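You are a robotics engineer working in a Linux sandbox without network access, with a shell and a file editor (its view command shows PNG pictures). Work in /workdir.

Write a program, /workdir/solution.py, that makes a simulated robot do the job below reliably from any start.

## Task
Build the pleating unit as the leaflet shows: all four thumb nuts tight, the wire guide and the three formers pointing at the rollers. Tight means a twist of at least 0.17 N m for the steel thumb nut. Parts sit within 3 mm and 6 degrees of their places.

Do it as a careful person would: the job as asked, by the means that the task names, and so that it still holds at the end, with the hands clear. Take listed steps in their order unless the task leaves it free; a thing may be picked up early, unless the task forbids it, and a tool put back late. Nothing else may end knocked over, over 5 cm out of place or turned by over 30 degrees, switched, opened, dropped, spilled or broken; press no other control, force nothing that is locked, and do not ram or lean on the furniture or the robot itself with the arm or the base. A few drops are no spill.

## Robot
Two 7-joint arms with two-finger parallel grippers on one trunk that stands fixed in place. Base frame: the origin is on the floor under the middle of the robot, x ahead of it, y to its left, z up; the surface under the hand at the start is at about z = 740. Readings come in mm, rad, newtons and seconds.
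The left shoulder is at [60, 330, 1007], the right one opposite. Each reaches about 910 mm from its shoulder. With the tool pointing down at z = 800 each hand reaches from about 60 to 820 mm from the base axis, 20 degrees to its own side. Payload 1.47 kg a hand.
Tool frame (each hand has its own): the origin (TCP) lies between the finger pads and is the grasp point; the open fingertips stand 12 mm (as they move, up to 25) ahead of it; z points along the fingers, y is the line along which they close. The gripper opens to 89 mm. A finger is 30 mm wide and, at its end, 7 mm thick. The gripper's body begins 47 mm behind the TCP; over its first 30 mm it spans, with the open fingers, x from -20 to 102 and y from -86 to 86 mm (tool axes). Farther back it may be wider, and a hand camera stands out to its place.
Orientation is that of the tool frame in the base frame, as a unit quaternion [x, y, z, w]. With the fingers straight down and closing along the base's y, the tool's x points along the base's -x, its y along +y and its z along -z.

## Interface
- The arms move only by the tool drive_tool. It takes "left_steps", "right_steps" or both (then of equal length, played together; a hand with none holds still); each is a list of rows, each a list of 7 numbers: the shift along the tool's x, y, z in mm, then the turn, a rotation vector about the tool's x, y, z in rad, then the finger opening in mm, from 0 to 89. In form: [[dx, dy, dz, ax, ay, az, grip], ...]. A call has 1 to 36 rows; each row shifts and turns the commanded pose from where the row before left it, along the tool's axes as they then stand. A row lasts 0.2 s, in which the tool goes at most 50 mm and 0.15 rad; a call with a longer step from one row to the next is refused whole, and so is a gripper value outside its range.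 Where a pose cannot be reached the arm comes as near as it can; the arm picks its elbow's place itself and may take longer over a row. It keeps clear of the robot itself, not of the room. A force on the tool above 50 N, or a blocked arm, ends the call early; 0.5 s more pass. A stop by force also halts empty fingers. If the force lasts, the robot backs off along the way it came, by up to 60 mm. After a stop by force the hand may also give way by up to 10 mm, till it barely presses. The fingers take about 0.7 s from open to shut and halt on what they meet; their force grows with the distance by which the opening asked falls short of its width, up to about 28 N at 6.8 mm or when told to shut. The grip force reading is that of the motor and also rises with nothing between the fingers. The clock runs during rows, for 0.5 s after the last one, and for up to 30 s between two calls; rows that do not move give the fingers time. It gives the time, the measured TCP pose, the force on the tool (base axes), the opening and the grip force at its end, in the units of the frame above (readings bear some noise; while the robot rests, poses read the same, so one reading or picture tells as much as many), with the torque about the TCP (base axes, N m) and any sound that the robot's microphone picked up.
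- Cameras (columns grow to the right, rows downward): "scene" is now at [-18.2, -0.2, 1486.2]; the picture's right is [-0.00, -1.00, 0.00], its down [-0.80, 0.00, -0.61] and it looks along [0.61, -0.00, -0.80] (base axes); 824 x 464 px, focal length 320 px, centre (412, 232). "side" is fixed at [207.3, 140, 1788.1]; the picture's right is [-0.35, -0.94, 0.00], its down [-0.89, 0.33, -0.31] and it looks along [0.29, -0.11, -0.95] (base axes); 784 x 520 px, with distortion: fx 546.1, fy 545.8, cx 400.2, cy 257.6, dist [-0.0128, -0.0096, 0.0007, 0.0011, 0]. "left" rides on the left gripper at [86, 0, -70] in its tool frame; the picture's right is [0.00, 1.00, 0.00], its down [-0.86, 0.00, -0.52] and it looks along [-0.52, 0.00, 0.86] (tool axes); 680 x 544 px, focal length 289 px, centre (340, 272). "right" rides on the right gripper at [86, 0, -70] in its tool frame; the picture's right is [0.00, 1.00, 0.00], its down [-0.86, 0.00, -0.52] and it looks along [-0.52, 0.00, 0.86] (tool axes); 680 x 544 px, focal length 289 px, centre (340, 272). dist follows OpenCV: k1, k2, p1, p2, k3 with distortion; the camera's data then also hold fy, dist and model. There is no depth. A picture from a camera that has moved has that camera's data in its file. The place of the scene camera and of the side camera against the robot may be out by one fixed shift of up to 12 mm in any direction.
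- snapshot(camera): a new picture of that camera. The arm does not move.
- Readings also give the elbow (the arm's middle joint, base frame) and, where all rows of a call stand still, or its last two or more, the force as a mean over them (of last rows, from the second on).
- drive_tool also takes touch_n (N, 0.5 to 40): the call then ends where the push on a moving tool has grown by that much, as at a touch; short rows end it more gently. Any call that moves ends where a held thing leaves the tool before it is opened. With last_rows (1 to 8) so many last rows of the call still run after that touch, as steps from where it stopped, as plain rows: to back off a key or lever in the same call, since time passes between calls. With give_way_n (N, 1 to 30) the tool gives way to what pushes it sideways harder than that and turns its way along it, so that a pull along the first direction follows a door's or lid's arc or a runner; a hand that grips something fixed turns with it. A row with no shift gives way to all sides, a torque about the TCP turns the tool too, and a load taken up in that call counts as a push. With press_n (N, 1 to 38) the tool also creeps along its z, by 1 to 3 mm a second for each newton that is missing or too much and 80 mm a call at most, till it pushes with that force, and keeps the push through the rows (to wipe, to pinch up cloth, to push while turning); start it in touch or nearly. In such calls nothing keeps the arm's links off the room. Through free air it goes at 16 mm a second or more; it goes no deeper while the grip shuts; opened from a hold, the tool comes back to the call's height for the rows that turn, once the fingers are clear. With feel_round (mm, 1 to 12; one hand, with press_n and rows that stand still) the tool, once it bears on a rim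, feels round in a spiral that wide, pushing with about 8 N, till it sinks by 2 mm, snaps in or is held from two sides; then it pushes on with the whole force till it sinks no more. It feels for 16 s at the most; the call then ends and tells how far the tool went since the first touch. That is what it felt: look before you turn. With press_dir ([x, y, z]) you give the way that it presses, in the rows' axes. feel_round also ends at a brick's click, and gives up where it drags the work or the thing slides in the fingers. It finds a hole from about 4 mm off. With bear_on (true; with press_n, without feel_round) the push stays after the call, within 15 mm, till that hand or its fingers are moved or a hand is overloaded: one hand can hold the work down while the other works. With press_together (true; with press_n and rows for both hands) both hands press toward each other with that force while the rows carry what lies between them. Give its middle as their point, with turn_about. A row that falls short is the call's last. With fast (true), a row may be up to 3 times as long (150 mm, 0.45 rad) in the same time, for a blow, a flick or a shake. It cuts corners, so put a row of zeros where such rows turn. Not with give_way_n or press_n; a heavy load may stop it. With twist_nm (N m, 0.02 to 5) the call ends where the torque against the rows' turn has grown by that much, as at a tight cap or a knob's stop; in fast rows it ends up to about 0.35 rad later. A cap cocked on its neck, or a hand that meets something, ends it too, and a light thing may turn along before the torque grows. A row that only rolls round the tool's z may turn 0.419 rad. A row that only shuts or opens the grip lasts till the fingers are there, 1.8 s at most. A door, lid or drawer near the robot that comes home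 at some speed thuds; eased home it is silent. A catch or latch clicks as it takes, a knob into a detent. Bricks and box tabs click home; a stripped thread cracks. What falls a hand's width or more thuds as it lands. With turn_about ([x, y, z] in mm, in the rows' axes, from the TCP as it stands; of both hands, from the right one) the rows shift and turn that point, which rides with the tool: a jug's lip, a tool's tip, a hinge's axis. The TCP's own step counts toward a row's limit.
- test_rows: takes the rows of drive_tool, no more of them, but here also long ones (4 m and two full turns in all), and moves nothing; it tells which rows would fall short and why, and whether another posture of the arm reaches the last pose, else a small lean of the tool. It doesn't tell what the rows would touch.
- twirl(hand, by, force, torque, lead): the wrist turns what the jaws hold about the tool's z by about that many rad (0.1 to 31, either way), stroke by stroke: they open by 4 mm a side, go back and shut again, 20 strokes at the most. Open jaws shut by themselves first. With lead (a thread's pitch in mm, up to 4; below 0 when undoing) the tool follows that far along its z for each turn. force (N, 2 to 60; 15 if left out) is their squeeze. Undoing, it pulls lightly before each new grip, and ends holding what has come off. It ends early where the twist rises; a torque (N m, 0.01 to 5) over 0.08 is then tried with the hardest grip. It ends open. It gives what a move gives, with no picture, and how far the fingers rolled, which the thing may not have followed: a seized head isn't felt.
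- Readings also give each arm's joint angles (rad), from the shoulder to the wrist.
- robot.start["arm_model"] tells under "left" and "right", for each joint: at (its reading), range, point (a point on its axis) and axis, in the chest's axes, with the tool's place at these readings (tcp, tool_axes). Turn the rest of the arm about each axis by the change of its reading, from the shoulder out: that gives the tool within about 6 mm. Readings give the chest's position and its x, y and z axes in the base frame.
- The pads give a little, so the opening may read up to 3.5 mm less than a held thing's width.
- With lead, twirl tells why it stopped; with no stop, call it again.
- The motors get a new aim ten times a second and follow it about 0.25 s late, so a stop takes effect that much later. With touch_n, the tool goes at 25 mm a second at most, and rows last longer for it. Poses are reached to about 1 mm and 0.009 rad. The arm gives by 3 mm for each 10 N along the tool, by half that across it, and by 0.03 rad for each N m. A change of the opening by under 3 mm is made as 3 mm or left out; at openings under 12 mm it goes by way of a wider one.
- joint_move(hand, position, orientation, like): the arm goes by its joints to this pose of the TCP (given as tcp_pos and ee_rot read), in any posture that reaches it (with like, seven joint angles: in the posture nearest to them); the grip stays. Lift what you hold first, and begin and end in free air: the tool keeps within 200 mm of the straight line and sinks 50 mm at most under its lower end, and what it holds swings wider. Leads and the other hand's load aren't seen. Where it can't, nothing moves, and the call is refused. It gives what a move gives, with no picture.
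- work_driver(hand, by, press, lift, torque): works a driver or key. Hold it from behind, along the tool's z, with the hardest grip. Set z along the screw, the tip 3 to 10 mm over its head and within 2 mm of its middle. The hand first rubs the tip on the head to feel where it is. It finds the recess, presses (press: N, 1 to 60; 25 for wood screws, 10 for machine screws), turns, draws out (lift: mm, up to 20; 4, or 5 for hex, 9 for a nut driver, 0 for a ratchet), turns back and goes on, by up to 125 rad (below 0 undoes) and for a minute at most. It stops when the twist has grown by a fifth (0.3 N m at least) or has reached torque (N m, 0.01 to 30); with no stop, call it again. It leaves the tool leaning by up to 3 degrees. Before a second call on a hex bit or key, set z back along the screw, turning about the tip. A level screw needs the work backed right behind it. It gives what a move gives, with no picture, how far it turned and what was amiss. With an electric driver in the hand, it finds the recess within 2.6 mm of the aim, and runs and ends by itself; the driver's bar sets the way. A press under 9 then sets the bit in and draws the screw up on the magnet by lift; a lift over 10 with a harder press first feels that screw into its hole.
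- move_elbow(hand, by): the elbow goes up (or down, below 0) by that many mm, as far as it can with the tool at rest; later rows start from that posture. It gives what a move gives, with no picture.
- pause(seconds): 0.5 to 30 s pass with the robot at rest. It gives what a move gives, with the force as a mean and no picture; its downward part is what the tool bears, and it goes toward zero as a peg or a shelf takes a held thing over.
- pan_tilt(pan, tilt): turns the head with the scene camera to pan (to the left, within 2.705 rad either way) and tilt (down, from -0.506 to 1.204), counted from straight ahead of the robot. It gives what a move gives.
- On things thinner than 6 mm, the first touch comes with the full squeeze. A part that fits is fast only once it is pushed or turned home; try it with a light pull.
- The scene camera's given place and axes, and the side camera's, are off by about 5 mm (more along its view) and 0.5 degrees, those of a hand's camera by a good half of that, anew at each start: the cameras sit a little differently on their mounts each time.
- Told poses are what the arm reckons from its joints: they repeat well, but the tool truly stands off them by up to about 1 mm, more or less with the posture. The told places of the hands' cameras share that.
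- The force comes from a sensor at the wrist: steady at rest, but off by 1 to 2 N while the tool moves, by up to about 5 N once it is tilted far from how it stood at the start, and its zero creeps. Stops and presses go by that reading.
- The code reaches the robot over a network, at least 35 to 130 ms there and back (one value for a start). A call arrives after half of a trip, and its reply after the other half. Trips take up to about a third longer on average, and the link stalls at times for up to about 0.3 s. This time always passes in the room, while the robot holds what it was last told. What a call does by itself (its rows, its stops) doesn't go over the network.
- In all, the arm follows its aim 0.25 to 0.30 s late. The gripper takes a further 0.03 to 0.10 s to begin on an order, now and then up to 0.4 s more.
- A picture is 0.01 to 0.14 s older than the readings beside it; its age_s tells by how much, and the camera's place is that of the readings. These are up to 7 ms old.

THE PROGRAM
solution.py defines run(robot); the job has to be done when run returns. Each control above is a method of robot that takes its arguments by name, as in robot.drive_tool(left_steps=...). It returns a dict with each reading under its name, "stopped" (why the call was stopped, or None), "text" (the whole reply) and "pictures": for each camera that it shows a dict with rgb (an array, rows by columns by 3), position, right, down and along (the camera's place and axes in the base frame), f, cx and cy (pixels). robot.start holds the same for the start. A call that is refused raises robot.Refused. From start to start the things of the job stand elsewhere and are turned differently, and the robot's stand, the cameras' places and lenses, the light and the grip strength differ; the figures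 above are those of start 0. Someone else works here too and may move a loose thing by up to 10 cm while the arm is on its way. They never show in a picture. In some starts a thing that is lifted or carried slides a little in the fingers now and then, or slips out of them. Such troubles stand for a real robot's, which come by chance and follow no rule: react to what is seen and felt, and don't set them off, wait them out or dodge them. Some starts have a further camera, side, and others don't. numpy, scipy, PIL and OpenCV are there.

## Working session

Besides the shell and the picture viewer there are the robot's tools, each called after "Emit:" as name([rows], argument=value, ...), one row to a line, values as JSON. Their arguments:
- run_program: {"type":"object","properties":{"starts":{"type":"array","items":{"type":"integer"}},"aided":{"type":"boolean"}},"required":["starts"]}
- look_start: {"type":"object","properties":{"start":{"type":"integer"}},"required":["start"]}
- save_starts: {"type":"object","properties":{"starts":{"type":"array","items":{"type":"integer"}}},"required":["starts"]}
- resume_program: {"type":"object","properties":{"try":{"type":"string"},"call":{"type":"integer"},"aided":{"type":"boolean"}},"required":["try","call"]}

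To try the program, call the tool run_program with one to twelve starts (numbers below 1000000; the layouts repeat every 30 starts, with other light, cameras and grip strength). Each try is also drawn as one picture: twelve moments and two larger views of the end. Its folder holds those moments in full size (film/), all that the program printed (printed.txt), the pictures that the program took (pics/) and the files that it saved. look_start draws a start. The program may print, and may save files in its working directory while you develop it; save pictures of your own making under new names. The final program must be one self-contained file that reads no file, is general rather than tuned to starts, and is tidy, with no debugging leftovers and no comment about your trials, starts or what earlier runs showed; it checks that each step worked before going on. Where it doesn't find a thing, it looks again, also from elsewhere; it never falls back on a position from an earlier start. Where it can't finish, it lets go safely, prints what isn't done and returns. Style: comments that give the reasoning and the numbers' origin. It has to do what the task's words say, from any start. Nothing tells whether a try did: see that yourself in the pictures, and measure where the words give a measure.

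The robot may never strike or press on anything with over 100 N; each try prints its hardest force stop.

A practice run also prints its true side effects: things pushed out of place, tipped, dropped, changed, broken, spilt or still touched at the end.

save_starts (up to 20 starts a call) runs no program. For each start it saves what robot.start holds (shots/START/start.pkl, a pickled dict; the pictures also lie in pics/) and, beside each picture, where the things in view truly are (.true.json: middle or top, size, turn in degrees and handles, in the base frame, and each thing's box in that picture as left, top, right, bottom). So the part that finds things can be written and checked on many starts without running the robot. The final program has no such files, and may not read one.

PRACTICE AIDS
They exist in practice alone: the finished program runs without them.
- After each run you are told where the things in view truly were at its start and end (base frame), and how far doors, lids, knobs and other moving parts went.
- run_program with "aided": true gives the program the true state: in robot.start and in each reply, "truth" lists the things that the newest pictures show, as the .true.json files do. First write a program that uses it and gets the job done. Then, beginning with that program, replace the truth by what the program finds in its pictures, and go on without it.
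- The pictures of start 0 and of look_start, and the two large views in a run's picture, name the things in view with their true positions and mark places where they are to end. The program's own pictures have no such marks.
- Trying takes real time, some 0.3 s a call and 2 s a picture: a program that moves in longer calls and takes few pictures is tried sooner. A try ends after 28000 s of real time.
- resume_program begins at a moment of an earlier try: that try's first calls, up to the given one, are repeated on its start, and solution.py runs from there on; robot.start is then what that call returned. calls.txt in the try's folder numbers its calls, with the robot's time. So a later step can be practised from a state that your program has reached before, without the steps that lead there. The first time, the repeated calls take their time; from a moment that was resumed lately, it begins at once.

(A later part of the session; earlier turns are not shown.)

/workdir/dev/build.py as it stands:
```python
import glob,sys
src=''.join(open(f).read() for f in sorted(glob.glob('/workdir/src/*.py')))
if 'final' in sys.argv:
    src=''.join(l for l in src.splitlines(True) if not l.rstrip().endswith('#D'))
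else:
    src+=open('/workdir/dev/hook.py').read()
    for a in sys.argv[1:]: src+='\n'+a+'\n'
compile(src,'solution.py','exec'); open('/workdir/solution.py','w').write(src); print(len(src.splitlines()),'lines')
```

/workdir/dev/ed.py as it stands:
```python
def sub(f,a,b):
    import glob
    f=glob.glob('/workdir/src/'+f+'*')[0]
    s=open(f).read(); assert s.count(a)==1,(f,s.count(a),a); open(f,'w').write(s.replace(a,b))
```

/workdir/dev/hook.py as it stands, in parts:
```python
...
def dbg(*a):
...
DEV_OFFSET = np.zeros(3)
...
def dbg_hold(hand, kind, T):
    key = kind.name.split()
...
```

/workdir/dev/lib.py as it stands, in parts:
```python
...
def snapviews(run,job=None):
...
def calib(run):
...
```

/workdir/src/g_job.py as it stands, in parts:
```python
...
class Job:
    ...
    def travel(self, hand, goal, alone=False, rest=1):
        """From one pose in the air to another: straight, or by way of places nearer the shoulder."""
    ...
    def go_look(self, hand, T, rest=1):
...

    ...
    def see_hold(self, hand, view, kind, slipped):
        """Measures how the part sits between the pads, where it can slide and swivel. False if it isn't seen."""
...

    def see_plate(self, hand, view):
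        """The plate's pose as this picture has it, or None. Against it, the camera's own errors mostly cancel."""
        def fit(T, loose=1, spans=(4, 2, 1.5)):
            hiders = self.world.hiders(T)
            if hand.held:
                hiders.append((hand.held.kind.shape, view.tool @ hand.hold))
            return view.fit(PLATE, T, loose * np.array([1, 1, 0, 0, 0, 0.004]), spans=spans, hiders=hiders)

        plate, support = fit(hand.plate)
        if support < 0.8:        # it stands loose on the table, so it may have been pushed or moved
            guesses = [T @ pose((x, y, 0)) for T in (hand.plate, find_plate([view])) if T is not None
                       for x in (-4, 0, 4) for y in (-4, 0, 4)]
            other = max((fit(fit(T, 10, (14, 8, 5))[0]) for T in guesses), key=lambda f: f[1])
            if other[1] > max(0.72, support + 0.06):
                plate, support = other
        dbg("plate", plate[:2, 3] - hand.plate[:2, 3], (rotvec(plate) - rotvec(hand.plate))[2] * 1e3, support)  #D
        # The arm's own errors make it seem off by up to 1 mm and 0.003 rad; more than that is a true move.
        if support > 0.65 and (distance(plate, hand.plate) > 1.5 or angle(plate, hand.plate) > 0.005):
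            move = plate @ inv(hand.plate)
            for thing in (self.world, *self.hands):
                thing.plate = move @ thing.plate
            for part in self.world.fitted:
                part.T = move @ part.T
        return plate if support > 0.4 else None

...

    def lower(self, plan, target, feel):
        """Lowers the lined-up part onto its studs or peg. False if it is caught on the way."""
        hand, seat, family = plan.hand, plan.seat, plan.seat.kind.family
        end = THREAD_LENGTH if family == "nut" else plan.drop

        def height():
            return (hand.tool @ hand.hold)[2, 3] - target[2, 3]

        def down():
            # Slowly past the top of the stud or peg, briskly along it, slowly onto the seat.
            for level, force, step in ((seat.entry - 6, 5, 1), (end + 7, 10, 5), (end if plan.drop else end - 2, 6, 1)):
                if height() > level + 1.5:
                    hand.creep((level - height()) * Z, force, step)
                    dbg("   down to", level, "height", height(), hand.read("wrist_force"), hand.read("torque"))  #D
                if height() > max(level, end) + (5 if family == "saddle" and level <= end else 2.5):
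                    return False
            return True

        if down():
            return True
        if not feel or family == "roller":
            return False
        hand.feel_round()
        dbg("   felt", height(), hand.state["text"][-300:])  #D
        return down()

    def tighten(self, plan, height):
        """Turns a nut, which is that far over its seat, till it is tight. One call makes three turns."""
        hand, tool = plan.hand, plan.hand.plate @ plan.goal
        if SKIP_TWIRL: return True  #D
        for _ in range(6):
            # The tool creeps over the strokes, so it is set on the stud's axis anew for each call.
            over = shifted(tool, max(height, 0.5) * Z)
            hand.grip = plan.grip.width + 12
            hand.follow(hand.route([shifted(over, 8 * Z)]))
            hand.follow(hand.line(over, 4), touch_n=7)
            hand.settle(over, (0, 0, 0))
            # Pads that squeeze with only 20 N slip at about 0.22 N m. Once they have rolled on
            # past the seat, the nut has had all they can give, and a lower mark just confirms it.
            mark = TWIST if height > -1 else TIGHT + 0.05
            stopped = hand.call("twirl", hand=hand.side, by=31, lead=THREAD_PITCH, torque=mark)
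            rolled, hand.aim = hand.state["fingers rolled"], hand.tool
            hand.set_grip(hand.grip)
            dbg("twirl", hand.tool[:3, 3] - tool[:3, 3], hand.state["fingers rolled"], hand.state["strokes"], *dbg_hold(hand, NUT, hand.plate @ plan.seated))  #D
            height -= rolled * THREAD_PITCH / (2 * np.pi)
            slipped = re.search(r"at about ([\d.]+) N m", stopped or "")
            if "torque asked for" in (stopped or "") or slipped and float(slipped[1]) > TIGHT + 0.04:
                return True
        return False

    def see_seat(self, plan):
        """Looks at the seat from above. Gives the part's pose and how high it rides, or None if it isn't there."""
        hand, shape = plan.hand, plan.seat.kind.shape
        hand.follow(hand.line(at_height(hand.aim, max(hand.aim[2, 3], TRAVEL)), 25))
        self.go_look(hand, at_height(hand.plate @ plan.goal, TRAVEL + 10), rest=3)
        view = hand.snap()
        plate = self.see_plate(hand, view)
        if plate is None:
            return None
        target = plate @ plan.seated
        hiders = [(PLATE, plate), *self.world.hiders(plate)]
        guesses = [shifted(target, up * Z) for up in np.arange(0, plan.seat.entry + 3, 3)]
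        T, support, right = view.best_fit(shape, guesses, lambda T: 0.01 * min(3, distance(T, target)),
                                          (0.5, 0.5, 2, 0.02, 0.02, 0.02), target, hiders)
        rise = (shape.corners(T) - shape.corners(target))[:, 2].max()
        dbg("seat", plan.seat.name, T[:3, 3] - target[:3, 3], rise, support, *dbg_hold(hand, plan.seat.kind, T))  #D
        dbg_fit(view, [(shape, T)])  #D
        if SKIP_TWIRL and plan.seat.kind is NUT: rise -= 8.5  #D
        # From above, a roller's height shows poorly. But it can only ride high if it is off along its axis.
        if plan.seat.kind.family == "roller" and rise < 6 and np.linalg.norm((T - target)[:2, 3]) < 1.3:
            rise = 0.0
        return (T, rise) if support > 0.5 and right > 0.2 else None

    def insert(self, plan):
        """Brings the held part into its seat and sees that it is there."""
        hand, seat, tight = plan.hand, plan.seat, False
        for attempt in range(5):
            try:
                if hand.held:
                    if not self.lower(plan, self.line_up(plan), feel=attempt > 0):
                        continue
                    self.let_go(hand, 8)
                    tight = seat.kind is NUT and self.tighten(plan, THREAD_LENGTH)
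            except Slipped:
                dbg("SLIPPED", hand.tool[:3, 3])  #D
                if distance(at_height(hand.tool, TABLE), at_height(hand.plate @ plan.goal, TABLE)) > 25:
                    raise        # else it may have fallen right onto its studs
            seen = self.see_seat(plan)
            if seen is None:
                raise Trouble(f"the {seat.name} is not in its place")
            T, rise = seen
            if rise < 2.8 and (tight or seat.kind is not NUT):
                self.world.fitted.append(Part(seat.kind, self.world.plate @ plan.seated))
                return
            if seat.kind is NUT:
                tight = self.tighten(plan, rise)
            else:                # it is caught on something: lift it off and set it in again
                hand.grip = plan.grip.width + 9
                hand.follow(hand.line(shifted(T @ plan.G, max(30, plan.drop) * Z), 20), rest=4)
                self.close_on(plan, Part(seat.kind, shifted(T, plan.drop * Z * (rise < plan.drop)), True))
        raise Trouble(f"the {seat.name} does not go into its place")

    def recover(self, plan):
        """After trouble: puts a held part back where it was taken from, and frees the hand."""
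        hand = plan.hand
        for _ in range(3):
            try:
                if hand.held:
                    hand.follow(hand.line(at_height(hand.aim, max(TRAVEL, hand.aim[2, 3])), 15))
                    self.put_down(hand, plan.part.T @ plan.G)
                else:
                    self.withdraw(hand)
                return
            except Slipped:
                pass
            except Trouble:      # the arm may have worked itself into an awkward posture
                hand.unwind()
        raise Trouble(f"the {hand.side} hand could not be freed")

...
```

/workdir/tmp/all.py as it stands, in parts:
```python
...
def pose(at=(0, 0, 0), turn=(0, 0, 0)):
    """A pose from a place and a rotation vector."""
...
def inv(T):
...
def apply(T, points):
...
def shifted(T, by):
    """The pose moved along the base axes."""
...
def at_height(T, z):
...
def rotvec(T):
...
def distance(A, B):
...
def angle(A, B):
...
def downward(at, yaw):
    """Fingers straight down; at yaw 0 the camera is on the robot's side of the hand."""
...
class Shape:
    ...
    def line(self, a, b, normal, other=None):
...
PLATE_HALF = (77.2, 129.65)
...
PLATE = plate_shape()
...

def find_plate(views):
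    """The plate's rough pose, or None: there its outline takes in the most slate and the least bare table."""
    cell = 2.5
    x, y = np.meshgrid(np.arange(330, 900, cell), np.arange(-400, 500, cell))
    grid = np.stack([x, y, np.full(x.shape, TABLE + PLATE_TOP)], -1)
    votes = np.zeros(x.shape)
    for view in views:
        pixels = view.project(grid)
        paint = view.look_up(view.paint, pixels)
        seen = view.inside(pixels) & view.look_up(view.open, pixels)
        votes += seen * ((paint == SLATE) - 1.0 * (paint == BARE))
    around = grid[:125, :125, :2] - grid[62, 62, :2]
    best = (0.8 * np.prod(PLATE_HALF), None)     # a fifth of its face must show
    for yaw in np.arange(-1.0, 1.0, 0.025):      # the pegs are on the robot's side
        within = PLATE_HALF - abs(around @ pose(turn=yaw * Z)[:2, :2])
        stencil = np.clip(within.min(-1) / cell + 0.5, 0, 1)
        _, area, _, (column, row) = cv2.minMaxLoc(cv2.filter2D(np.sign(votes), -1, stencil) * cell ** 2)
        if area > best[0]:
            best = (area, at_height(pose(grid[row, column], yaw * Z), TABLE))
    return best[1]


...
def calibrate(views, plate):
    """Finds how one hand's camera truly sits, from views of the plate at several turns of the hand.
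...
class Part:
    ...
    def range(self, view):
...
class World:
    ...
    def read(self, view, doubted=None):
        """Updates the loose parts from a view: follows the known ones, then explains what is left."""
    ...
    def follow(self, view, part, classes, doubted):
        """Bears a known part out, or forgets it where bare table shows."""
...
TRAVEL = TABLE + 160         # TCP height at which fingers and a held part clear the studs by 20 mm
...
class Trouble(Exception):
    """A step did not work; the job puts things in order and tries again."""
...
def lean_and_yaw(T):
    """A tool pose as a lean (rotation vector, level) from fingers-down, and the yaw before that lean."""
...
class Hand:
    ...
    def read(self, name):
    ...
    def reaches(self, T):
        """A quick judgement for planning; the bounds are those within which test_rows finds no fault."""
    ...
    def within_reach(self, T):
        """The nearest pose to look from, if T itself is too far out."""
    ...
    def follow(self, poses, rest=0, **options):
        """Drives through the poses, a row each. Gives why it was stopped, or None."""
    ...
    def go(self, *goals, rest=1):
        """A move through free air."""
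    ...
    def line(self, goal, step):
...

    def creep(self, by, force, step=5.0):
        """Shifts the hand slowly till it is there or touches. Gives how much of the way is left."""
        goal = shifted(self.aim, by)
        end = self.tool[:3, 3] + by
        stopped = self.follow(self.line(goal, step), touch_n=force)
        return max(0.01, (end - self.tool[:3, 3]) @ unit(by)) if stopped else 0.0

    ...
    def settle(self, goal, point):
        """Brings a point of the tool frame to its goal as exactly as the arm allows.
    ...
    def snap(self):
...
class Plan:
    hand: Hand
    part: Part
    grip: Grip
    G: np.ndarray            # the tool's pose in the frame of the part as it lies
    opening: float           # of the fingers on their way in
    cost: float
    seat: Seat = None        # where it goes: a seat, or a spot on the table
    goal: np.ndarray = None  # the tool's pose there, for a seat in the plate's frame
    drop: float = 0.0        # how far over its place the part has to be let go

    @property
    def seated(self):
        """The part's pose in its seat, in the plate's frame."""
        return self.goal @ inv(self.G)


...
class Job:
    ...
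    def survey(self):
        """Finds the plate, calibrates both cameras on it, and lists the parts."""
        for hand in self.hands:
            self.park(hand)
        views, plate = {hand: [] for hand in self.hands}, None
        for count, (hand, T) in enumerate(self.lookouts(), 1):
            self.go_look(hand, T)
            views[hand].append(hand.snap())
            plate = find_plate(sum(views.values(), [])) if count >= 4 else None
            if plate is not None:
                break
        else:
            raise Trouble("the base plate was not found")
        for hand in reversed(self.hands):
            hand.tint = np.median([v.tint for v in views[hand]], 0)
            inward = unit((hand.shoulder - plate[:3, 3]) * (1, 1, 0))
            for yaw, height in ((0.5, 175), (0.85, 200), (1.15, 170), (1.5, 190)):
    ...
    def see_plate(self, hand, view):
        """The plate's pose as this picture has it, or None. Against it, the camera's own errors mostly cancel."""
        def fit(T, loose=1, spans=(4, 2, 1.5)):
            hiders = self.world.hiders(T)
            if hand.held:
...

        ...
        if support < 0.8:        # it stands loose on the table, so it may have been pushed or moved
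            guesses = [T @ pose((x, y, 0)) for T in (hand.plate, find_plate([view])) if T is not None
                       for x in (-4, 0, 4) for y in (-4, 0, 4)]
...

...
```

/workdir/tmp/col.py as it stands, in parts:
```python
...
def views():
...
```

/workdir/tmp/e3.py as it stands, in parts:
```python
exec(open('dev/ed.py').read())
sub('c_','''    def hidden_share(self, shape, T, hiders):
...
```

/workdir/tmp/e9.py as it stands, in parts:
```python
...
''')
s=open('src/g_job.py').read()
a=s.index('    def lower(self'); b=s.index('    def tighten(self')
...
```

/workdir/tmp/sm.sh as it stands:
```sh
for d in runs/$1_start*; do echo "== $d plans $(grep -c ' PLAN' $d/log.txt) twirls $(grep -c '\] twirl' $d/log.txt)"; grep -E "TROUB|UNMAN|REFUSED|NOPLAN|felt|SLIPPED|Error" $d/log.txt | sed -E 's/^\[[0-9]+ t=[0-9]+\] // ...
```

```bash
cd /workdir && python - <<'E'
exec(open('dev/ed.py').read())
sub('d_','''def find_plate(views):
    """The plate's rough pose, or None: there its outline takes in the most slate and the least bare table."""
''','''def find_plate(views, share):
    """The rough pose at which the plate's outline takes in the most slate and the least bare table.

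    None if less than that share of its face shows.
    """
''')
sub('d_',"""    best = (0.8 * np.prod(PLATE_HALF), None)     # a fifth of its face must show
""","""    best = (share * 4 * np.prod(PLATE_HALF), None)
""")
sub('g_',"find_plate([view])","find_plate([view], 0.2)")
sub('g_',"find_plate(sum(views.values(), []))","find_plate(sum(views.values(), []), 0.65)")
E
cat > tmp/k32.py <<'E'
exec(open('dev/lib.py').read())
for d in sorted(glob.glob('runs/01[2-79]*'))[int(sys.argv[1])::2]:
    run=os.path.basename(d)
    try: job,V,rec=calib(run)
    except Exception as e: continue
    if job.hands[0].plate is None: continue
    V=snapviews(run); vs=[V[k]() for k in sorted(V)[:4]]; P=find_plate(vs,.65); out=[s for s in (.85,.95) if find_plate(vs,s) is not None]
    for h in job.hands:
        vs=[V[k]() for k in sorted(V)[:12] if rec[k-1][1]['camera']==h.side]; m,T,miss=calibrate(vs,P); out+=[round(float(max(distance(m,h.mount),distance(T,h.plate))),2)]
    print(run,out,end=' | ')
E
(python tmp/k32.py 0 > tmp/o1 2>&1 &); python tmp/k32.py 1; sleep 10; cat tmp/o1
```

```text
012_start10 [0.85, 0.01, 0.07] | 012_start8 [0.85, 0.01, 0.01] | 013_start27 [0.85, 0.02, 0.06] | 013_start8 [0.85, 0.02, 0.01] | 014_start14 [0.85, 0.02, 0.05] | 014_start27 [0.85, 0.02, 0.04] | 016_start14 [0.85, 0.02, 0.03] | 016_start27 [0.85, 0.02, 0.03] | 017_start2 [0.85, 0.01, 0.01] | 017_start44 [0.85, 0.04, 0.03] | 019_start6 [0.85, 0.03, 0.01] | 019_start9 [0.85, 0.01, 0.01] | 012_start0 [0.85, 0.01, 0.17] | 012_start5 [0.85, 0.01, 0.01] | 013_start0 [0.85, 0.01, 0.06] | 013_start5 [0.85, 0.01, 0.02] | 014_start10 [0.85, 0.02, 0.01] | 014_start16 [0.85, 0.01, 0.04] | 016_start10 [0.85, 0.01, 0.01] | 016_start16 [0.85, 0.01, 0.05] | 017_start1 [0.85, 0.01, 0.04] | 017_start3 [0.85, 0.01, 0.02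] | 019_start4 [0.85, 0.05, 0.02] | 019_start7 [0.85, 0.01, 0.05] | 
```

```bash
cd /workdir && python - <<'E'
exec(open('dev/ed.py').read())
sub('f_','''    drop: float = 0.0        # how far over its place the part has to be let go
''','''    drop: float = 0.0        # how far over its place the part has to be let go
    plate: np.ndarray = None     # the plate's pose as it was last seen from over the seat
''')
s=open('src/g_job.py').read()
a=s.index('    def see_plate(self, hand, view):'); b=s.index('    def lower(self')
s=s[:a]+'''    def see_plate(self, plan, view):
        """Notes the plate's pose in this picture, against which the camera's errors mostly cancel. False if unseen."""
        hand = plan.hand

        def fit(T, loose=1, spans=(4, 2, 1.5)):
            hiders = self.world.hiders(T)
            if hand.held:
                hiders.append((hand.held.kind.shape, view.tool @ hand.hold))
            return view.fit(PLATE, T, loose * np.array([1, 1, 0, 0, 0, 0.004]), spans=spans, hiders=hiders)

        plate, support = fit(hand.plate)
        if support < 0.8:        # it stands loose on the table, so it may have been pushed or moved
            guesses = [T @ pose((x, y, 0)) for T in (hand.plate, find_plate([view], 0.2)) if T is not None
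                       for x in (-4, 0, 4) for y in (-4, 0, 4)]
            other = max((fit(fit(T, 10, (14, 8, 5))[0]) for T in guesses), key=lambda f: f[1])
            if other[1] > max(0.72, support + 0.06):
                plate, support = other
        dbg("plate", plate[:2, 3] - hand.plate[:2, 3], (rotvec(plate) - rotvec(hand.plate))[2] * 1e3, support)  #D
        # The arm's own errors make it seem off by up to 1 mm and 0.003 rad; more than that is a true move.
        if support > 0.65 and (distance(plate, hand.plate) > 1.5 or angle(plate, hand.plate) > 0.005):
            move = plate @ inv(hand.plate)
            for thing in (self.world, *self.hands):
                thing.plate = move @ thing.plate
            for part in self.world.fitted:
                part.T = move @ part.T
        plan.plate = plate if support > 0.4 else hand.plate
        return support > 0.4

    def line_up(self, plan):
        """Brings the held part 4 mm over its studs or peg."""
        hand, seat, expected = plan.hand, plan.seat, plan.hand.plate
        over = shifted(expected @ plan.seated @ inv(hand.hold), (seat.entry + 12) * Z)
        if distance(hand.aim, at_height(over, hand.aim[2, 3])) < 8:
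            hand.go(at_height(hand.aim, over[2, 3]), over, rest=2)
        else:
            self.travel(hand, over, rest=2)
        view = hand.snap()
        if not self.see_hold(hand, view, seat.kind, slipped=True):
            raise Trouble(f"the {seat.name} is not to be seen between the fingers")
        if not self.see_plate(plan, view) or distance(plan.plate @ seat.T, expected @ seat.T) > 10:
            self.travel(hand, hand.within_reach(downward(expected[:3, 3] + 270 * Z, lean_and_yaw(over)[1])))
            self.see_plate(plan, hand.snap())
            raise Trouble("the base plate is not where it was")
        goal = shifted(plan.plate @ plan.seated @ inv(hand.hold), (seat.entry + 4) * Z)
        if angle(inv(plan.G), hand.hold) > 0.25 or not hand.reaches(goal):
            raise Trouble(f"the {seat.name} has swivelled too far in the fingers")
        goal = shifted(goal, DEV_OFFSET)  #D
        hand.settle(goal, hand.hold[:3, 3])
        dbg("settled", apply(hand.tool, hand.hold[:3, 3]) - (plan.plate @ plan.seated)[:3, 3], rotvec(hand.tool @ inv(goal)) * 1e3)  #D

'''+s[b:]
open('src/g_job.py','w').write(s)
sub('g_',"def lower(self, plan, target, feel):","def lower(self, plan, feel):")
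sub('g_',"return (hand.tool @ hand.hold)[2, 3] - target[2, 3]","return (hand.tool @ hand.hold - plan.plate @ plan.seated)[2, 3]")
sub('g_',"hand, tool = plan.hand, plan.hand.plate @ plan.goal\n","hand, tool = plan.hand, plan.plate @ plan.goal\n")
sub('g_','''    def see_seat(self, plan):
        """Looks at the seat from above. Gives the part's pose and how high it rides, or None if it isn't there."""
        hand, shape = plan.hand, plan.seat.kind.shape
        hand.follow(hand.line(at_height(hand.aim, max(hand.aim[2, 3], TRAVEL)), 25))
        self.go_look(hand, at_height(hand.plate @ plan.goal, TRAVEL + 10), rest=3)
        view = hand.snap()
        plate = self.see_plate(hand, view)
        if plate is None:
            return None
        target = plate @ plan.seated
        hiders = [(PLATE, plate), *self.world.hiders(plate)]
''','''    def look_down(self, plan):
        """A picture from over the seat, in which the plate is measured afresh."""
        hand = plan.hand
        hand.rise()
        self.go_look(hand, at_height(hand.plate @ plan.goal, TRAVEL + 10), rest=3)
        view = hand.snap()
        self.see_plate(plan, view)
        return view

    def see_seat(self, plan):
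        """Gives the pose of the part in the seat and how high it rides, or None if it isn't there."""
        view, shape = self.look_down(plan), plan.seat.kind.shape
        target = plan.plate @ plan.seated
        hiders = [(PLATE, plan.plate), *self.world.hiders(plan.plate)]
''')
sub('g_',"*dbg_hold(hand, plan.seat.kind, T))","*dbg_hold(plan.hand, plan.seat.kind, T))")
sub('g_','''                    if not self.lower(plan, self.line_up(plan), feel=attempt > 0):
''','''                    self.line_up(plan)
                    if not self.lower(plan, feel=attempt > 0):
''')
sub('g_','''                    hand.follow(hand.line(at_height(hand.aim, max(TRAVEL, hand.aim[2, 3])), 15))
''','''                    hand.rise()
''')
sub('g_','''        hand = plan.hand
        self.travel(hand, hand.within_reach(at_height(hand.plate @ plan.goal, TRAVEL)))
        if not self.tighten(plan, 0):
            raise Trouble(f"the {plan.seat.name} does not get tight")
        hand.follow(hand.line(at_height(hand.aim, TRAVEL), 25))
''','''        for _ in range(3):
            try:
                self.look_down(plan)
                if self.tighten(plan, 0):
                    return plan.hand.rise()
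            except Trouble:
                self.recover(plan)
        print(f"The {plan.seat.name} may not be tight.")
''')
sub('e_','''    def creep(self''','''    def rise(self):
        """Straight up to the travelling height."""
        if self.aim[2, 3] < TRAVEL - 1:
            self.follow(self.line(at_height(self.aim, TRAVEL), 20))

    def creep(self''')
E
python dev/build.py; sed -n '/def tighten/,/def look_down/p' src/g_job.py
```

```text
2084 lines
    def tighten(self, plan, height):
        """Turns a nut, which is that far over its seat, till it is tight. One call makes three turns."""
        hand, tool = plan.hand, plan.plate @ plan.goal
        if SKIP_TWIRL: return True  #D
        for _ in range(6):
            # The tool creeps over the strokes, so it is set on the stud's axis anew for each call.
            over = shifted(tool, max(height, 0.5) * Z)
            hand.grip = plan.grip.width + 12
            hand.follow(hand.route([shifted(over, 8 * Z)]))
            hand.follow(hand.line(over, 4), touch_n=7)
            hand.settle(over, (0, 0, 0))
            # Pads that squeeze with only 20 N slip at about 0.22 N m. Once they have rolled on
            # past the seat, the nut has had all they can give, and a lower mark just confirms it.
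            mark = TWIST if height > -1 else TIGHT + 0.05
            stopped = hand.call("twirl", hand=hand.side, by=31, lead=THREAD_PITCH, torque=mark)
            rolled, hand.aim = hand.state["fingers rolled"], hand.tool
            hand.set_grip(hand.grip)
            dbg("twirl", hand.tool[:3, 3] - tool[:3, 3], hand.state["fingers rolled"], hand.state["strokes"], *dbg_hold(hand, NUT, hand.plate @ plan.seated))  #D
            height -= rolled * THREAD_PITCH / (2 * np.pi)
            slipped = re.search(r"at about ([\d.]+) N m", stopped or "")
            if "torque asked for" in (stopped or "") or slipped and float(slipped[1]) > TIGHT + 0.04:
                return True
        return False

    def look_down(self, plan):
```

Emit:
run_program(starts=[41,42,43,45,47,48,49,50])

```text
start 41: the program ran to its end; ended at 1699 s after 596 calls; force stops 0; side effects: none; picture: runs/020_start41/film.png
truly, at the start (base frame, mm): gold saddle middle [752.0, 227.0, 751.0], turned -101.0 degrees; gold saddle middle [876.0, -187.0, 751.0], turned 142.0 degrees; bare metal roller middle [649.0, 425.0, 764.0], turned -97.0 degrees; black saddle middle [566.0, 447.0, 756.0], turned 95.0 degrees; black saddle middle [516.0, -99.0, 756.0], turned -77.0 degrees; red rubber roller middle [716.0, 417.0, 764.0], turned -97.0 degrees; blue saddle middle [443.0, 315.0, 748.0], turned -48.0 degrees; blue saddle middle [452.0, -7.0, 748.0], turned 170.0 degrees; orange wire guide middle [664.0, -190.0, 761.0], turned 97.0 degrees; yellow pleat former middle [741.0, 20.0, 758.0], turned -105.0 degrees; green pleat former middle [542.0, -307.0, 756.0], turned 45.0 degrees; purple pleat former middle [723.0, -109.0, 755.0], turned 55.0 degrees; steel thumb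 nut middle [593.0, -78.0, 747.0], turned -92.0 degrees; steel thumb nut middle [639.0, -111.0, 747.0], turned 118.0 degrees; steel thumb nut middle [471.0, -167.0, 747.0], turned 83.0 degrees; steel thumb nut middle [537.0, -230.0, 747.0], turned 43.0 degrees
truly, at the end (base frame, mm): gold saddle middle [637.0, 212.0, 765.0], turned -90.0 degrees; gold saddle middle [637.0, -12.0, 765.0], turned -90.0 degrees; bare metal roller middle [638.0, 101.0, 775.0], turned 90.0 degrees; black saddle middle [638.0, 213.0, 792.0], turned 90.0 degrees; black saddle middle [638.0, -11.0, 792.0], turned -90.0 degrees; red rubber roller middle [638.0, 102.0, 808.0], turned 90.0 degrees; blue saddle middle [638.0, 212.0, 816.0], turned -90.0 degrees; blue saddle middle [638.0, -12.0, 816.0], turned 90.0 degrees; orange wire guide middle [571.0, 166.0, 775.0], turned -90.0 degrees; yellow pleat former middle [571.0, 122.0, 772.0], turned -90.0 degrees; green pleat former middle [571.0, 78.0, 770.0], turned -90.0 degrees; purple pleat former middle [570.0, 34.0, 769.0], turned -90.0 degrees; steel thumb nut middle [664.0, 212.0, 831.0], turned -43.0 degrees; steel thumb nut middle [612.0, -12.0, 831.0], turned 95.0 degrees; steel thumb nut middle [612.0, 212.0, 831.0], turned 120.0 degrees; steel thumb nut middle [664.0, -12.0, 831.0], turned 22.0 degrees

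start 42: the program ran to its end; ended at 1833 s after 746 calls; force stops 0; side effects: none; picture: runs/020_start42/film.png
truly, at the start (base frame, mm): gold saddle middle [468.0, 171.0, 751.0], turned 135.0 degrees; gold saddle middle [398.0, -11.0, 751.0], turned 6.0 degrees; bare metal roller middle [637.0, 377.0, 764.0], turned -86.0 degrees; black saddle middle [462.0, 272.0, 756.0], turned 157.0 degrees; black saddle middle [449.0, -169.0, 756.0], turned 100.0 degrees; red rubber roller middle [705.0, 382.0, 764.0], turned -86.0 degrees; blue saddle middle [880.0, 283.0, 748.0], turned 79.0 degrees; blue saddle middle [530.0, -347.0, 748.0], turned 82.0 degrees; orange wire guide middle [598.0, -220.0, 761.0], turned -109.0 degrees; yellow pleat former middle [747.0, -8.0, 758.0], turned -31.0 degrees; green pleat former middle [738.0, -350.0, 756.0], turned 61.0 degrees; purple pleat former middle [728.0, -114.0, 755.0], turned -120.0 degrees; steel thumb nut middle [666.0, -146.0, 747.0], turned 175.0 degrees; steel thumb nut middle [680.0, -207.0, 747.0], turned 173.0 degrees; steel thumb nut middle [495.0, -263.0, 747.0], turned -107.0 degrees; steel thumb nut middle [647.0, -377.0, 747.0], turned 70.0 degrees
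truly, at the end (base frame, mm): gold saddle middle [637.0, -63.0, 765.0], turned 90.0 degrees; gold saddle middle [638.0, 162.0, 765.0], turned 90.0 degrees; bare metal roller middle [637.0, 51.0, 775.0], turned 90.0 degrees; black saddle middle [638.0, 162.0, 792.0], turned 90.0 degrees; black saddle middle [638.0, -62.0, 792.0], turned 90.0 degrees; red rubber roller middle [638.0, 51.0, 808.0], turned 90.0 degrees; blue saddle middle [638.0, 161.0, 816.0], turned 90.0 degrees; blue saddle middle [637.0, -62.0, 816.0], turned 90.0 degrees; orange wire guide middle [571.0, 116.0, 775.0], turned -90.0 degrees; yellow pleat former middle [571.0, 72.0, 772.0], turned -90.0 degrees; green pleat former middle [570.0, 28.0, 770.0], turned -90.0 degrees; purple pleat former middle [571.0, -16.0, 769.0], turned -90.0 degrees; steel thumb nut middle [612.0, 162.0, 831.0], turned -133.0 degrees; steel thumb nut middle [611.0, -62.0, 831.0], turned 149.0 degrees; steel thumb nut middle [663.0, -62.0, 831.0], turned -134.0 degrees; steel thumb nut middle [664.0, 162.0, 831.0], turned 144.0 degrees

start 43: the program ran to its end; ended at 1648 s after 612 calls; force stops 0; side effects: none; picture: runs/020_start43/film.png
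truly, at the start (base frame, mm): gold saddle middle [474.0, -45.0, 751.0], turned 81.0 degrees; gold saddle middle [379.0, -214.0, 751.0], turned 16.0 degrees; bare metal roller middle [698.0, 481.0, 764.0], turned -93.0 degrees; black saddle middle [410.0, 492.0, 756.0], turned -124.0 degrees; black saddle middle [493.0, -177.0, 756.0], turned -11.0 degrees; red rubber roller middle [766.0, 478.0, 764.0], turned -93.0 degrees; blue saddle middle [592.0, 420.0, 748.0], turned -111.0 degrees; blue saddle middle [780.0, -108.0, 748.0], turned -17.0 degrees; orange wire guide middle [704.0, -212.0, 761.0], turned -112.0 degrees; yellow pleat former middle [739.0, 109.0, 758.0], turned 129.0 degrees; green pleat former middle [753.0, -277.0, 756.0], turned -90.0 degrees; purple pleat former middle [753.0, -14.0, 755.0], turned 35.0 degrees; steel thumb nut middle [577.0, -24.0, 747.0], turned -95.0 degrees; steel thumb nut middle [552.0, -102.0, 747.0], turned 9.0 degrees; steel thumb nut middle [632.0, -179.0, 747.0], turned -123.0 degrees; steel thumb nut middle [566.0, -229.0, 747.0], turned 142.0 degrees
truly, at the end (base frame, mm): gold saddle middle [638.0, 262.0, 765.0], turned 90.0 degrees; gold saddle middle [638.0, 38.0, 765.0], turned -91.0 degrees; bare metal roller middle [638.0, 150.0, 775.0], turned 90.0 degrees; black saddle middle [638.0, 38.0, 792.0], turned -90.0 degrees; black saddle middle [638.0, 262.0, 792.0], turned 90.0 degrees; red rubber roller middle [638.0, 150.0, 808.0], turned 90.0 degrees; blue saddle middle [638.0, 262.0, 816.0], turned -91.0 degrees; blue saddle middle [638.0, 38.0, 816.0], turned -90.0 degrees; orange wire guide middle [533.0, 217.0, 775.0], turned 90.0 degrees; yellow pleat former middle [571.0, 172.0, 772.0],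 turned -90.0 degrees; green pleat former middle [571.0, 129.0, 770.0], turned -90.0 degrees; purple pleat former middle [571.0, 84.0, 769.0], turned -90.0 degrees; steel thumb nut middle [664.0, 38.0, 831.0], turned -118.0 degrees; steel thumb nut middle [612.0, 262.0, 831.0], turned 40.0 degrees; steel thumb nut middle [664.0, 262.0, 831.0], turned -45.0 degrees; steel thumb nut middle [612.0, 38.0, 831.0], turned 121.0 degrees

start 45: the program ran to its end; ended at 1777 s after 589 calls; force stops 0; side effects: none; picture: runs/020_start45/film.png
truly, at the start (base frame, mm): gold saddle middle [733.0, 180.0, 751.0], turned 159.0 degrees; gold saddle middle [536.0, 260.0, 751.0], turned 100.0 degrees; bare metal roller middle [670.0, 443.0, 764.0], turned -85.0 degrees; black saddle middle [383.0, 177.0, 756.0], turned 169.0 degrees; black saddle middle [433.0, 63.0, 756.0], turned 101.0 degrees; red rubber roller middle [738.0, 450.0, 764.0], turned -85.0 degrees; blue saddle middle [512.0, 452.0, 748.0], turned 56.0 degrees; blue saddle middle [532.0, -234.0, 748.0], turned 31.0 degrees; orange wire guide middle [680.0, -223.0, 761.0], turned -180.0 degrees; yellow pleat former middle [759.0, -85.0, 758.0], turned -78.0 degrees; green pleat former middle [780.0, -359.0, 756.0], turned -176.0 degrees; purple pleat former middle [793.0, -137.0, 755.0], turned -91.0 degrees; steel thumb nut middle [580.0, -81.0, 747.0], turned 67.0 degrees; steel thumb nut middle [559.0, -145.0, 747.0], turned 131.0 degrees; steel thumb nut middle [619.0, -186.0, 747.0], turned 95.0 degrees; steel thumb nut middle [607.0, -331.0, 747.0], turned -167.0 degrees
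truly, at the end (base frame, mm): gold saddle middle [637.0, -12.0, 765.0], turned 90.0 degrees; gold saddle middle [637.0, 212.0, 765.0], turned 90.0 degrees; bare metal roller middle [637.0, 100.0, 775.0], turned 90.0 degrees; black saddle middle [637.0, -12.0, 792.0], turned 90.0 degrees; black saddle middle [637.0, 213.0, 792.0], turned 90.0 degrees; red rubber roller middle [636.0, 101.0, 808.0], turned 90.0 degrees; blue saddle middle [636.0, 212.0, 816.0], turned 89.0 degrees; blue saddle middle [636.0, -13.0, 816.0], turned 90.0 degrees; orange wire guide middle [570.0, 166.0, 775.0], turned -90.0 degrees; yellow pleat former middle [570.0, 122.0, 772.0], turned -90.0 degrees; green pleat former middle [571.0, 79.0, 770.0], turned -90.0 degrees; purple pleat former middle [570.0, 34.0, 769.0], turned -90.0 degrees; steel thumb nut middle [663.0, 212.0, 831.0], turned 119.0 degrees; steel thumb nut middle [611.0, 212.0, 831.0], turned 168.0 degrees; steel thumb nut middle [611.0, -12.0, 831.0], turned 75.0 degrees; steel thumb nut middle [663.0, -12.0, 831.0], turned -173.0 degrees

start 47: the program ran to its end; ended at 1772 s after 589 calls; force stops 0; side effects: none; picture: runs/020_start47/film.png
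truly, at the start (base frame, mm): gold saddle middle [755.0, 122.0, 751.0], turned 148.0 degrees; gold saddle middle [450.0, 111.0, 751.0], turned -71.0 degrees; bare metal roller middle [678.0, 392.0, 764.0], turned -111.0 degrees; black saddle middle [547.0, 356.0, 756.0], turned -4.0 degrees; black saddle middle [500.0, -323.0, 756.0], turned 174.0 degrees; red rubber roller middle [741.0, 368.0, 764.0], turned -111.0 degrees; blue saddle middle [332.0, 379.0, 748.0], turned 75.0 degrees; blue saddle middle [446.0, -149.0, 748.0], turned -108.0 degrees; orange wire guide middle [574.0, -200.0, 761.0], turned 93.0 degrees; yellow pleat former middle [734.0, -64.0, 758.0], turned -128.0 degrees; green pleat former middle [801.0, -241.0, 756.0], turned 100.0 degrees; purple pleat former middle [684.0, -141.0, 755.0], turned 150.0 degrees; steel thumb nut middle [714.0, 10.0, 747.0], turned 13.0 degrees; steel thumb nut middle [628.0, -79.0, 747.0], turned -106.0 degrees; steel thumb nut middle [561.0, -95.0, 747.0], turned 35.0 degrees; steel thumb nut middle [561.0, -252.0, 747.0], turned 37.0 degrees
truly, at the end (base frame, mm): gold saddle middle [637.0, 212.0, 765.0], turned 90.0 degrees; gold saddle middle [637.0, -11.0, 765.0], turned -90.0 degrees; bare metal roller middle [637.0, 101.0, 775.0], turned 90.0 degrees; black saddle middle [637.0, 213.0, 792.0], turned -90.0 degrees; black saddle middle [637.0, -11.0, 792.0], turned 90.0 degrees; red rubber roller middle [637.0, 101.0, 808.0], turned 90.0 degrees; blue saddle middle [637.0, 212.0, 816.0], turned 89.0 degrees; blue saddle middle [637.0, -12.0, 816.0], turned -90.0 degrees; orange wire guide middle [571.0, 167.0, 775.0], turned -90.0 degrees; yellow pleat former middle [571.0, 123.0, 772.0],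 turned -90.0 degrees; green pleat former middle [571.0, 78.0, 770.0], turned -90.0 degrees; purple pleat former middle [571.0, 35.0, 769.0], turned -90.0 degrees; steel thumb nut middle [664.0, 212.0, 831.0], turned 59.0 degrees; steel thumb nut middle [612.0, 212.0, 831.0], turned -39.0 degrees; steel thumb nut middle [664.0, -12.0, 831.0], turned -7.0 degrees; steel thumb nut middle [612.0, -12.0, 831.0], turned 20.0 degrees

start 48: the program ran to its end; ended at 1980 s after 700 calls; force stops 0; side effects: none; picture: runs/020_start48/film.png
truly, at the start (base frame, mm): gold saddle middle [891.0, 244.0, 751.0], turned -146.0 degrees; gold saddle middle [470.0, -280.0, 751.0], turned -99.0 degrees; bare metal roller middle [623.0, 282.0, 764.0], turned -105.0 degrees; black saddle middle [753.0, 45.0, 756.0], turned -88.0 degrees; black saddle middle [475.0, -348.0, 756.0], turned 35.0 degrees; red rubber roller middle [688.0, 264.0, 764.0], turned -105.0 degrees; blue saddle middle [524.0, 266.0, 748.0], turned 174.0 degrees; blue saddle middle [451.0, -8.0, 748.0], turned 169.0 degrees; orange wire guide middle [645.0, -341.0, 761.0], turned -24.0 degrees; yellow pleat former middle [722.0, -190.0, 758.0], turned -171.0 degrees; green pleat former middle [721.0, -445.0, 756.0], turned -139.0 degrees; purple pleat former middle [728.0, -302.0, 755.0], turned -89.0 degrees; steel thumb nut middle [479.0, -133.0, 747.0], turned -72.0 degrees; steel thumb nut middle [559.0, -221.0, 747.0], turned 110.0 degrees; steel thumb nut middle [634.0, -243.0, 747.0], turned 47.0 degrees; steel thumb nut middle [391.0, -413.0, 747.0], turned 91.0 degrees
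truly, at the end (base frame, mm): gold saddle middle [637.0, 62.0, 765.0], turned -90.0 degrees; gold saddle middle [637.0, -162.0, 765.0], turned -90.0 degrees; bare metal roller middle [637.0, -50.0, 775.0], turned 90.0 degrees; black saddle middle [637.0, 62.0, 792.0], turned -90.0 degrees; black saddle middle [637.0, -162.0, 792.0], turned 90.0 degrees; red rubber roller middle [637.0, -49.0, 808.0], turned 90.0 degrees; blue saddle middle [637.0, 62.0, 816.0], turned -90.0 degrees; blue saddle middle [637.0, -161.0, 816.0], turned 90.0 degrees; orange wire guide middle [571.0, 17.0, 775.0], turned -90.0 degrees; yellow pleat former middle [570.0, -28.0, 772.0], turned -90.0 degrees; green pleat former middle [570.0, -71.0, 770.0], turned -90.0 degrees; purple pleat former middle [571.0, -116.0, 769.0], turned -90.0 degrees; steel thumb nut middle [611.0, 62.0, 831.0], turned -37.0 degrees; steel thumb nut middle [664.0, -162.0, 831.0], turned 96.0 degrees; steel thumb nut middle [663.0, 62.0, 831.0], turned 93.0 degrees; steel thumb nut middle [612.0, -162.0, 831.0], turned 95.0 degrees

start 49: the program ran to its end; ended at 1754 s after 732 calls; force stops 0; side effects: none; picture: runs/020_start49/film.png
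truly, at the start (base frame, mm): gold saddle middle [731.0, 151.0, 751.0], turned -127.0 degrees; gold saddle middle [498.0, -36.0, 751.0], turned 54.0 degrees; bare metal roller middle [539.0, 477.0, 764.0], turned -101.0 degrees; black saddle middle [455.0, 383.0, 756.0], turned 5.0 degrees; black saddle middle [500.0, -266.0, 756.0], turned 158.0 degrees; red rubber roller middle [605.0, 464.0, 764.0], turned -101.0 degrees; blue saddle middle [452.0, 234.0, 748.0], turned -58.0 degrees; blue saddle middle [417.0, -45.0, 748.0], turned 24.0 degrees; orange wire guide middle [735.0, -141.0, 761.0], turned -120.0 degrees; yellow pleat former middle [713.0, -40.0, 758.0], turned 33.0 degrees; green pleat former middle [699.0, -255.0, 756.0], turned -46.0 degrees; purple pleat former middle [845.0, -149.0, 755.0], turned -177.0 degrees; steel thumb nut middle [608.0, -35.0, 747.0], turned 156.0 degrees; steel thumb nut middle [608.0, -94.0, 747.0], turned 88.0 degrees; steel thumb nut middle [496.0, -136.0, 747.0], turned -116.0 degrees; steel thumb nut middle [576.0, -187.0, 747.0], turned -90.0 degrees
truly, at the end (base frame, mm): gold saddle middle [637.0, 38.0, 765.0], turned -90.0 degrees; gold saddle middle [637.0, 261.0, 765.0], turned 90.0 degrees; bare metal roller middle [637.0, 150.0, 775.0], turned 90.0 degrees; black saddle middle [637.0, 262.0, 792.0], turned -90.0 degrees; black saddle middle [637.0, 38.0, 792.0], turned 90.0 degrees; red rubber roller middle [637.0, 151.0, 808.0], turned 90.0 degrees; blue saddle middle [637.0, 38.0, 816.0], turned -90.0 degrees; blue saddle middle [638.0, 262.0, 816.0], turned 90.0 degrees; orange wire guide middle [571.0, 216.0, 775.0], turned -90.0 degrees; yellow pleat former middle [571.0, 172.0, 772.0], turned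 -90.0 degrees; green pleat former middle [571.0, 128.0, 770.0], turned -90.0 degrees; purple pleat former middle [571.0, 84.0, 769.0], turned -90.0 degrees; steel thumb nut middle [663.0, 262.0, 831.0], turned -154.0 degrees; steel thumb nut middle [611.0, 262.0, 831.0], turned 121.0 degrees; steel thumb nut middle [664.0, 38.0, 831.0], turned -150.0 degrees; steel thumb nut middle [612.0, 38.0, 831.0], turned -115.0 degrees

start 50: the program ran to its end; ended at 3101 s after 1596 calls; force stops 2, the hardest at 56 N; side effects: none; picture: runs/020_start50/film.png
truly, at the start (base frame, mm): gold saddle middle [739.0, 21.0, 751.0], turned 62.0 degrees; gold saddle middle [412.0, -89.0, 751.0], turned 138.0 degrees; bare metal roller middle [571.0, 337.0, 764.0], turned -91.0 degrees; black saddle middle [476.0, 262.0, 756.0], turned 154.0 degrees; black saddle middle [421.0, -344.0, 756.0], turned 2.0 degrees; red rubber roller middle [639.0, 335.0, 764.0], turned -91.0 degrees; blue saddle middle [745.0, 356.0, 748.0], turned -179.0 degrees; blue saddle middle [467.0, 62.0, 748.0], turned 158.0 degrees; orange wire guide middle [655.0, -260.0, 761.0], turned -80.0 degrees; yellow pleat former middle [741.0, -156.0, 758.0], turned -46.0 degrees; green pleat former middle [604.0, -322.0, 756.0], turned -121.0 degrees; purple pleat former middle [742.0, -253.0, 755.0], turned -68.0 degrees; steel thumb nut middle [627.0, -203.0, 747.0], turned -89.0 degrees; steel thumb nut middle [513.0, -222.0, 747.0], turned 83.0 degrees; steel thumb nut middle [539.0, -310.0, 747.0], turned 27.0 degrees; steel thumb nut middle [556.0, -411.0, 747.0], turned -65.0 degrees
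truly, at the end (base frame, mm): gold saddle middle [643.0, 297.0, 765.0], turned 86.0 degrees; gold saddle middle [625.0, 73.0, 765.0], turned 85.0 degrees; bare metal roller middle [634.0, 184.0, 775.0], turned 85.0 degrees; black saddle middle [643.0, 297.0, 792.0], turned 85.0 degrees; black saddle middle [625.0, 73.0, 792.0], turned 85.0 degrees; red rubber roller middle [634.0, 184.0, 808.0], turned 85.0 degrees; blue saddle middle [643.0, 296.0, 816.0], turned 85.0 degrees; blue saddle middle [625.0, 74.0, 816.0], turned 85.0 degrees; orange wire guide middle [577.0, 63.0, 775.0], turned -98.0 degrees; yellow pleat former middle [569.0, 212.0, 772.0], turned -95.0 degrees; green pleat former middle [565.0, 168.0, 770.0], turned -95.0 degrees; purple pleat former middle [561.0, 124.0, 769.0], turned -95.0 degrees; steel thumb nut middle [599.0, 75.0, 831.0], turned -117.0 degrees; steel thumb nut middle [651.0, 71.0, 831.0], turned 55.0 degrees; steel thumb nut middle [617.0, 299.0, 831.0], turned 12.0 degrees; steel thumb nut middle [669.0, 295.0, 831.0], turned 9.0 degrees
Not finished: the orange wire guide could not be fitted. Not fitted: orange wire guide.
```

```bash
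cd /workdir; bash tmp/sm.sh 020; echo; awk '/PLAN orange/{f=1} f' runs/020_start43/log.txt | cut -c1-230
```

```text
== runs/020_start41 plans 17 twirls 17
== runs/020_start42 plans 24 twirls 16
      1 TROUBLE the green former slipped out of the fingers
      1 TROUBLE the fingers did not close properly on the green former
      1 SLIPPED 
      1    felt # #]
== runs/020_start43 plans 18 twirls 16
== runs/020_start45 plans 17 twirls 17
== runs/020_start47 plans 17 twirls 17
      1 UNMANAGED right 
      1    felt # #]
== runs/020_start48 plans 28 twirls 16
      1 TROUBLE the purple former slipped out of the fingers
== runs/020_start49 plans 23 twirls 16
      2 TROUBLE the purple former slipped out of the fingers
== runs/020_start50 plans 59 twirls 16
     16 TROUBLE the base plate is not where it was
     10 TROUBLE the orange wire guide is not to be seen between the fingers
      3 TROUBLE the green former is not to be seen between the fingers
      1 TROUBLE the right hand was stopped on its way: stopped in row # (right hand): the force on the tool passed its limit at # N (the rea
      1 TROUBLE the right hand was stopped on its way: it fell short
      1 TROUBLE the orange wire guide is not in its place
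      1 TROUBLE the hand was stopped while lining up
      1 TROUBLE the fingers met something on their way to the orange wire guide
      1    felt # #]

[584 t=1593] PLAN orange wire guide [ 687. -205.  740.] turns 0.0 q 0.67 right w 23.6 open 41.6 lean 7.5 G [ 0.   -3.38 43.07] cost 0.47 -> orange wire guide drop 0
[589 t=1604]    again [-0.54  0.23  0.  ] 0.01 0.64 False True
[594 t=1613] gripped orange wire guide 24.0 23.6 [-0.08  0.12 -0.02] [-0.3, 0.1, -0.9]
[595 t=1613]    fit 0.62 0.43
[595 t=1613] hold [0.01 0.09 0.19] [0.16 7.88 0.07] 0.62
[600 t=1627]    fit 0.54 0.65
[600 t=1627] hold [0.13 0.01 0.13] [ 0.12 -4.18 -0.12] 0.54
[600 t=1627] plate [-0.32  0.08] 1.58 0.93
[603 t=1633] settled [-0.17  0.11 17.89] [-4.54 -5.45  3.41]
[604 t=1635]    down to 8.2 height 7.79 [-0.2, 0.0, -1.7] [-0.01, -0.07, -0.01]
[605 t=1638]    down to -2 height 0.19 [-0.9, -0.8, 1.9] [0.01, 0.02, 0.01]
[610 t=1642] plate [-0.11 -0.01] 1.42 0.93
[610 t=1642]    fit 0.72 0.68
[610 t=1642] seat orange wire guide [-0.2   0.36  1.41] 1.58 0.72
[612 t=1648] cpu 56.56
```

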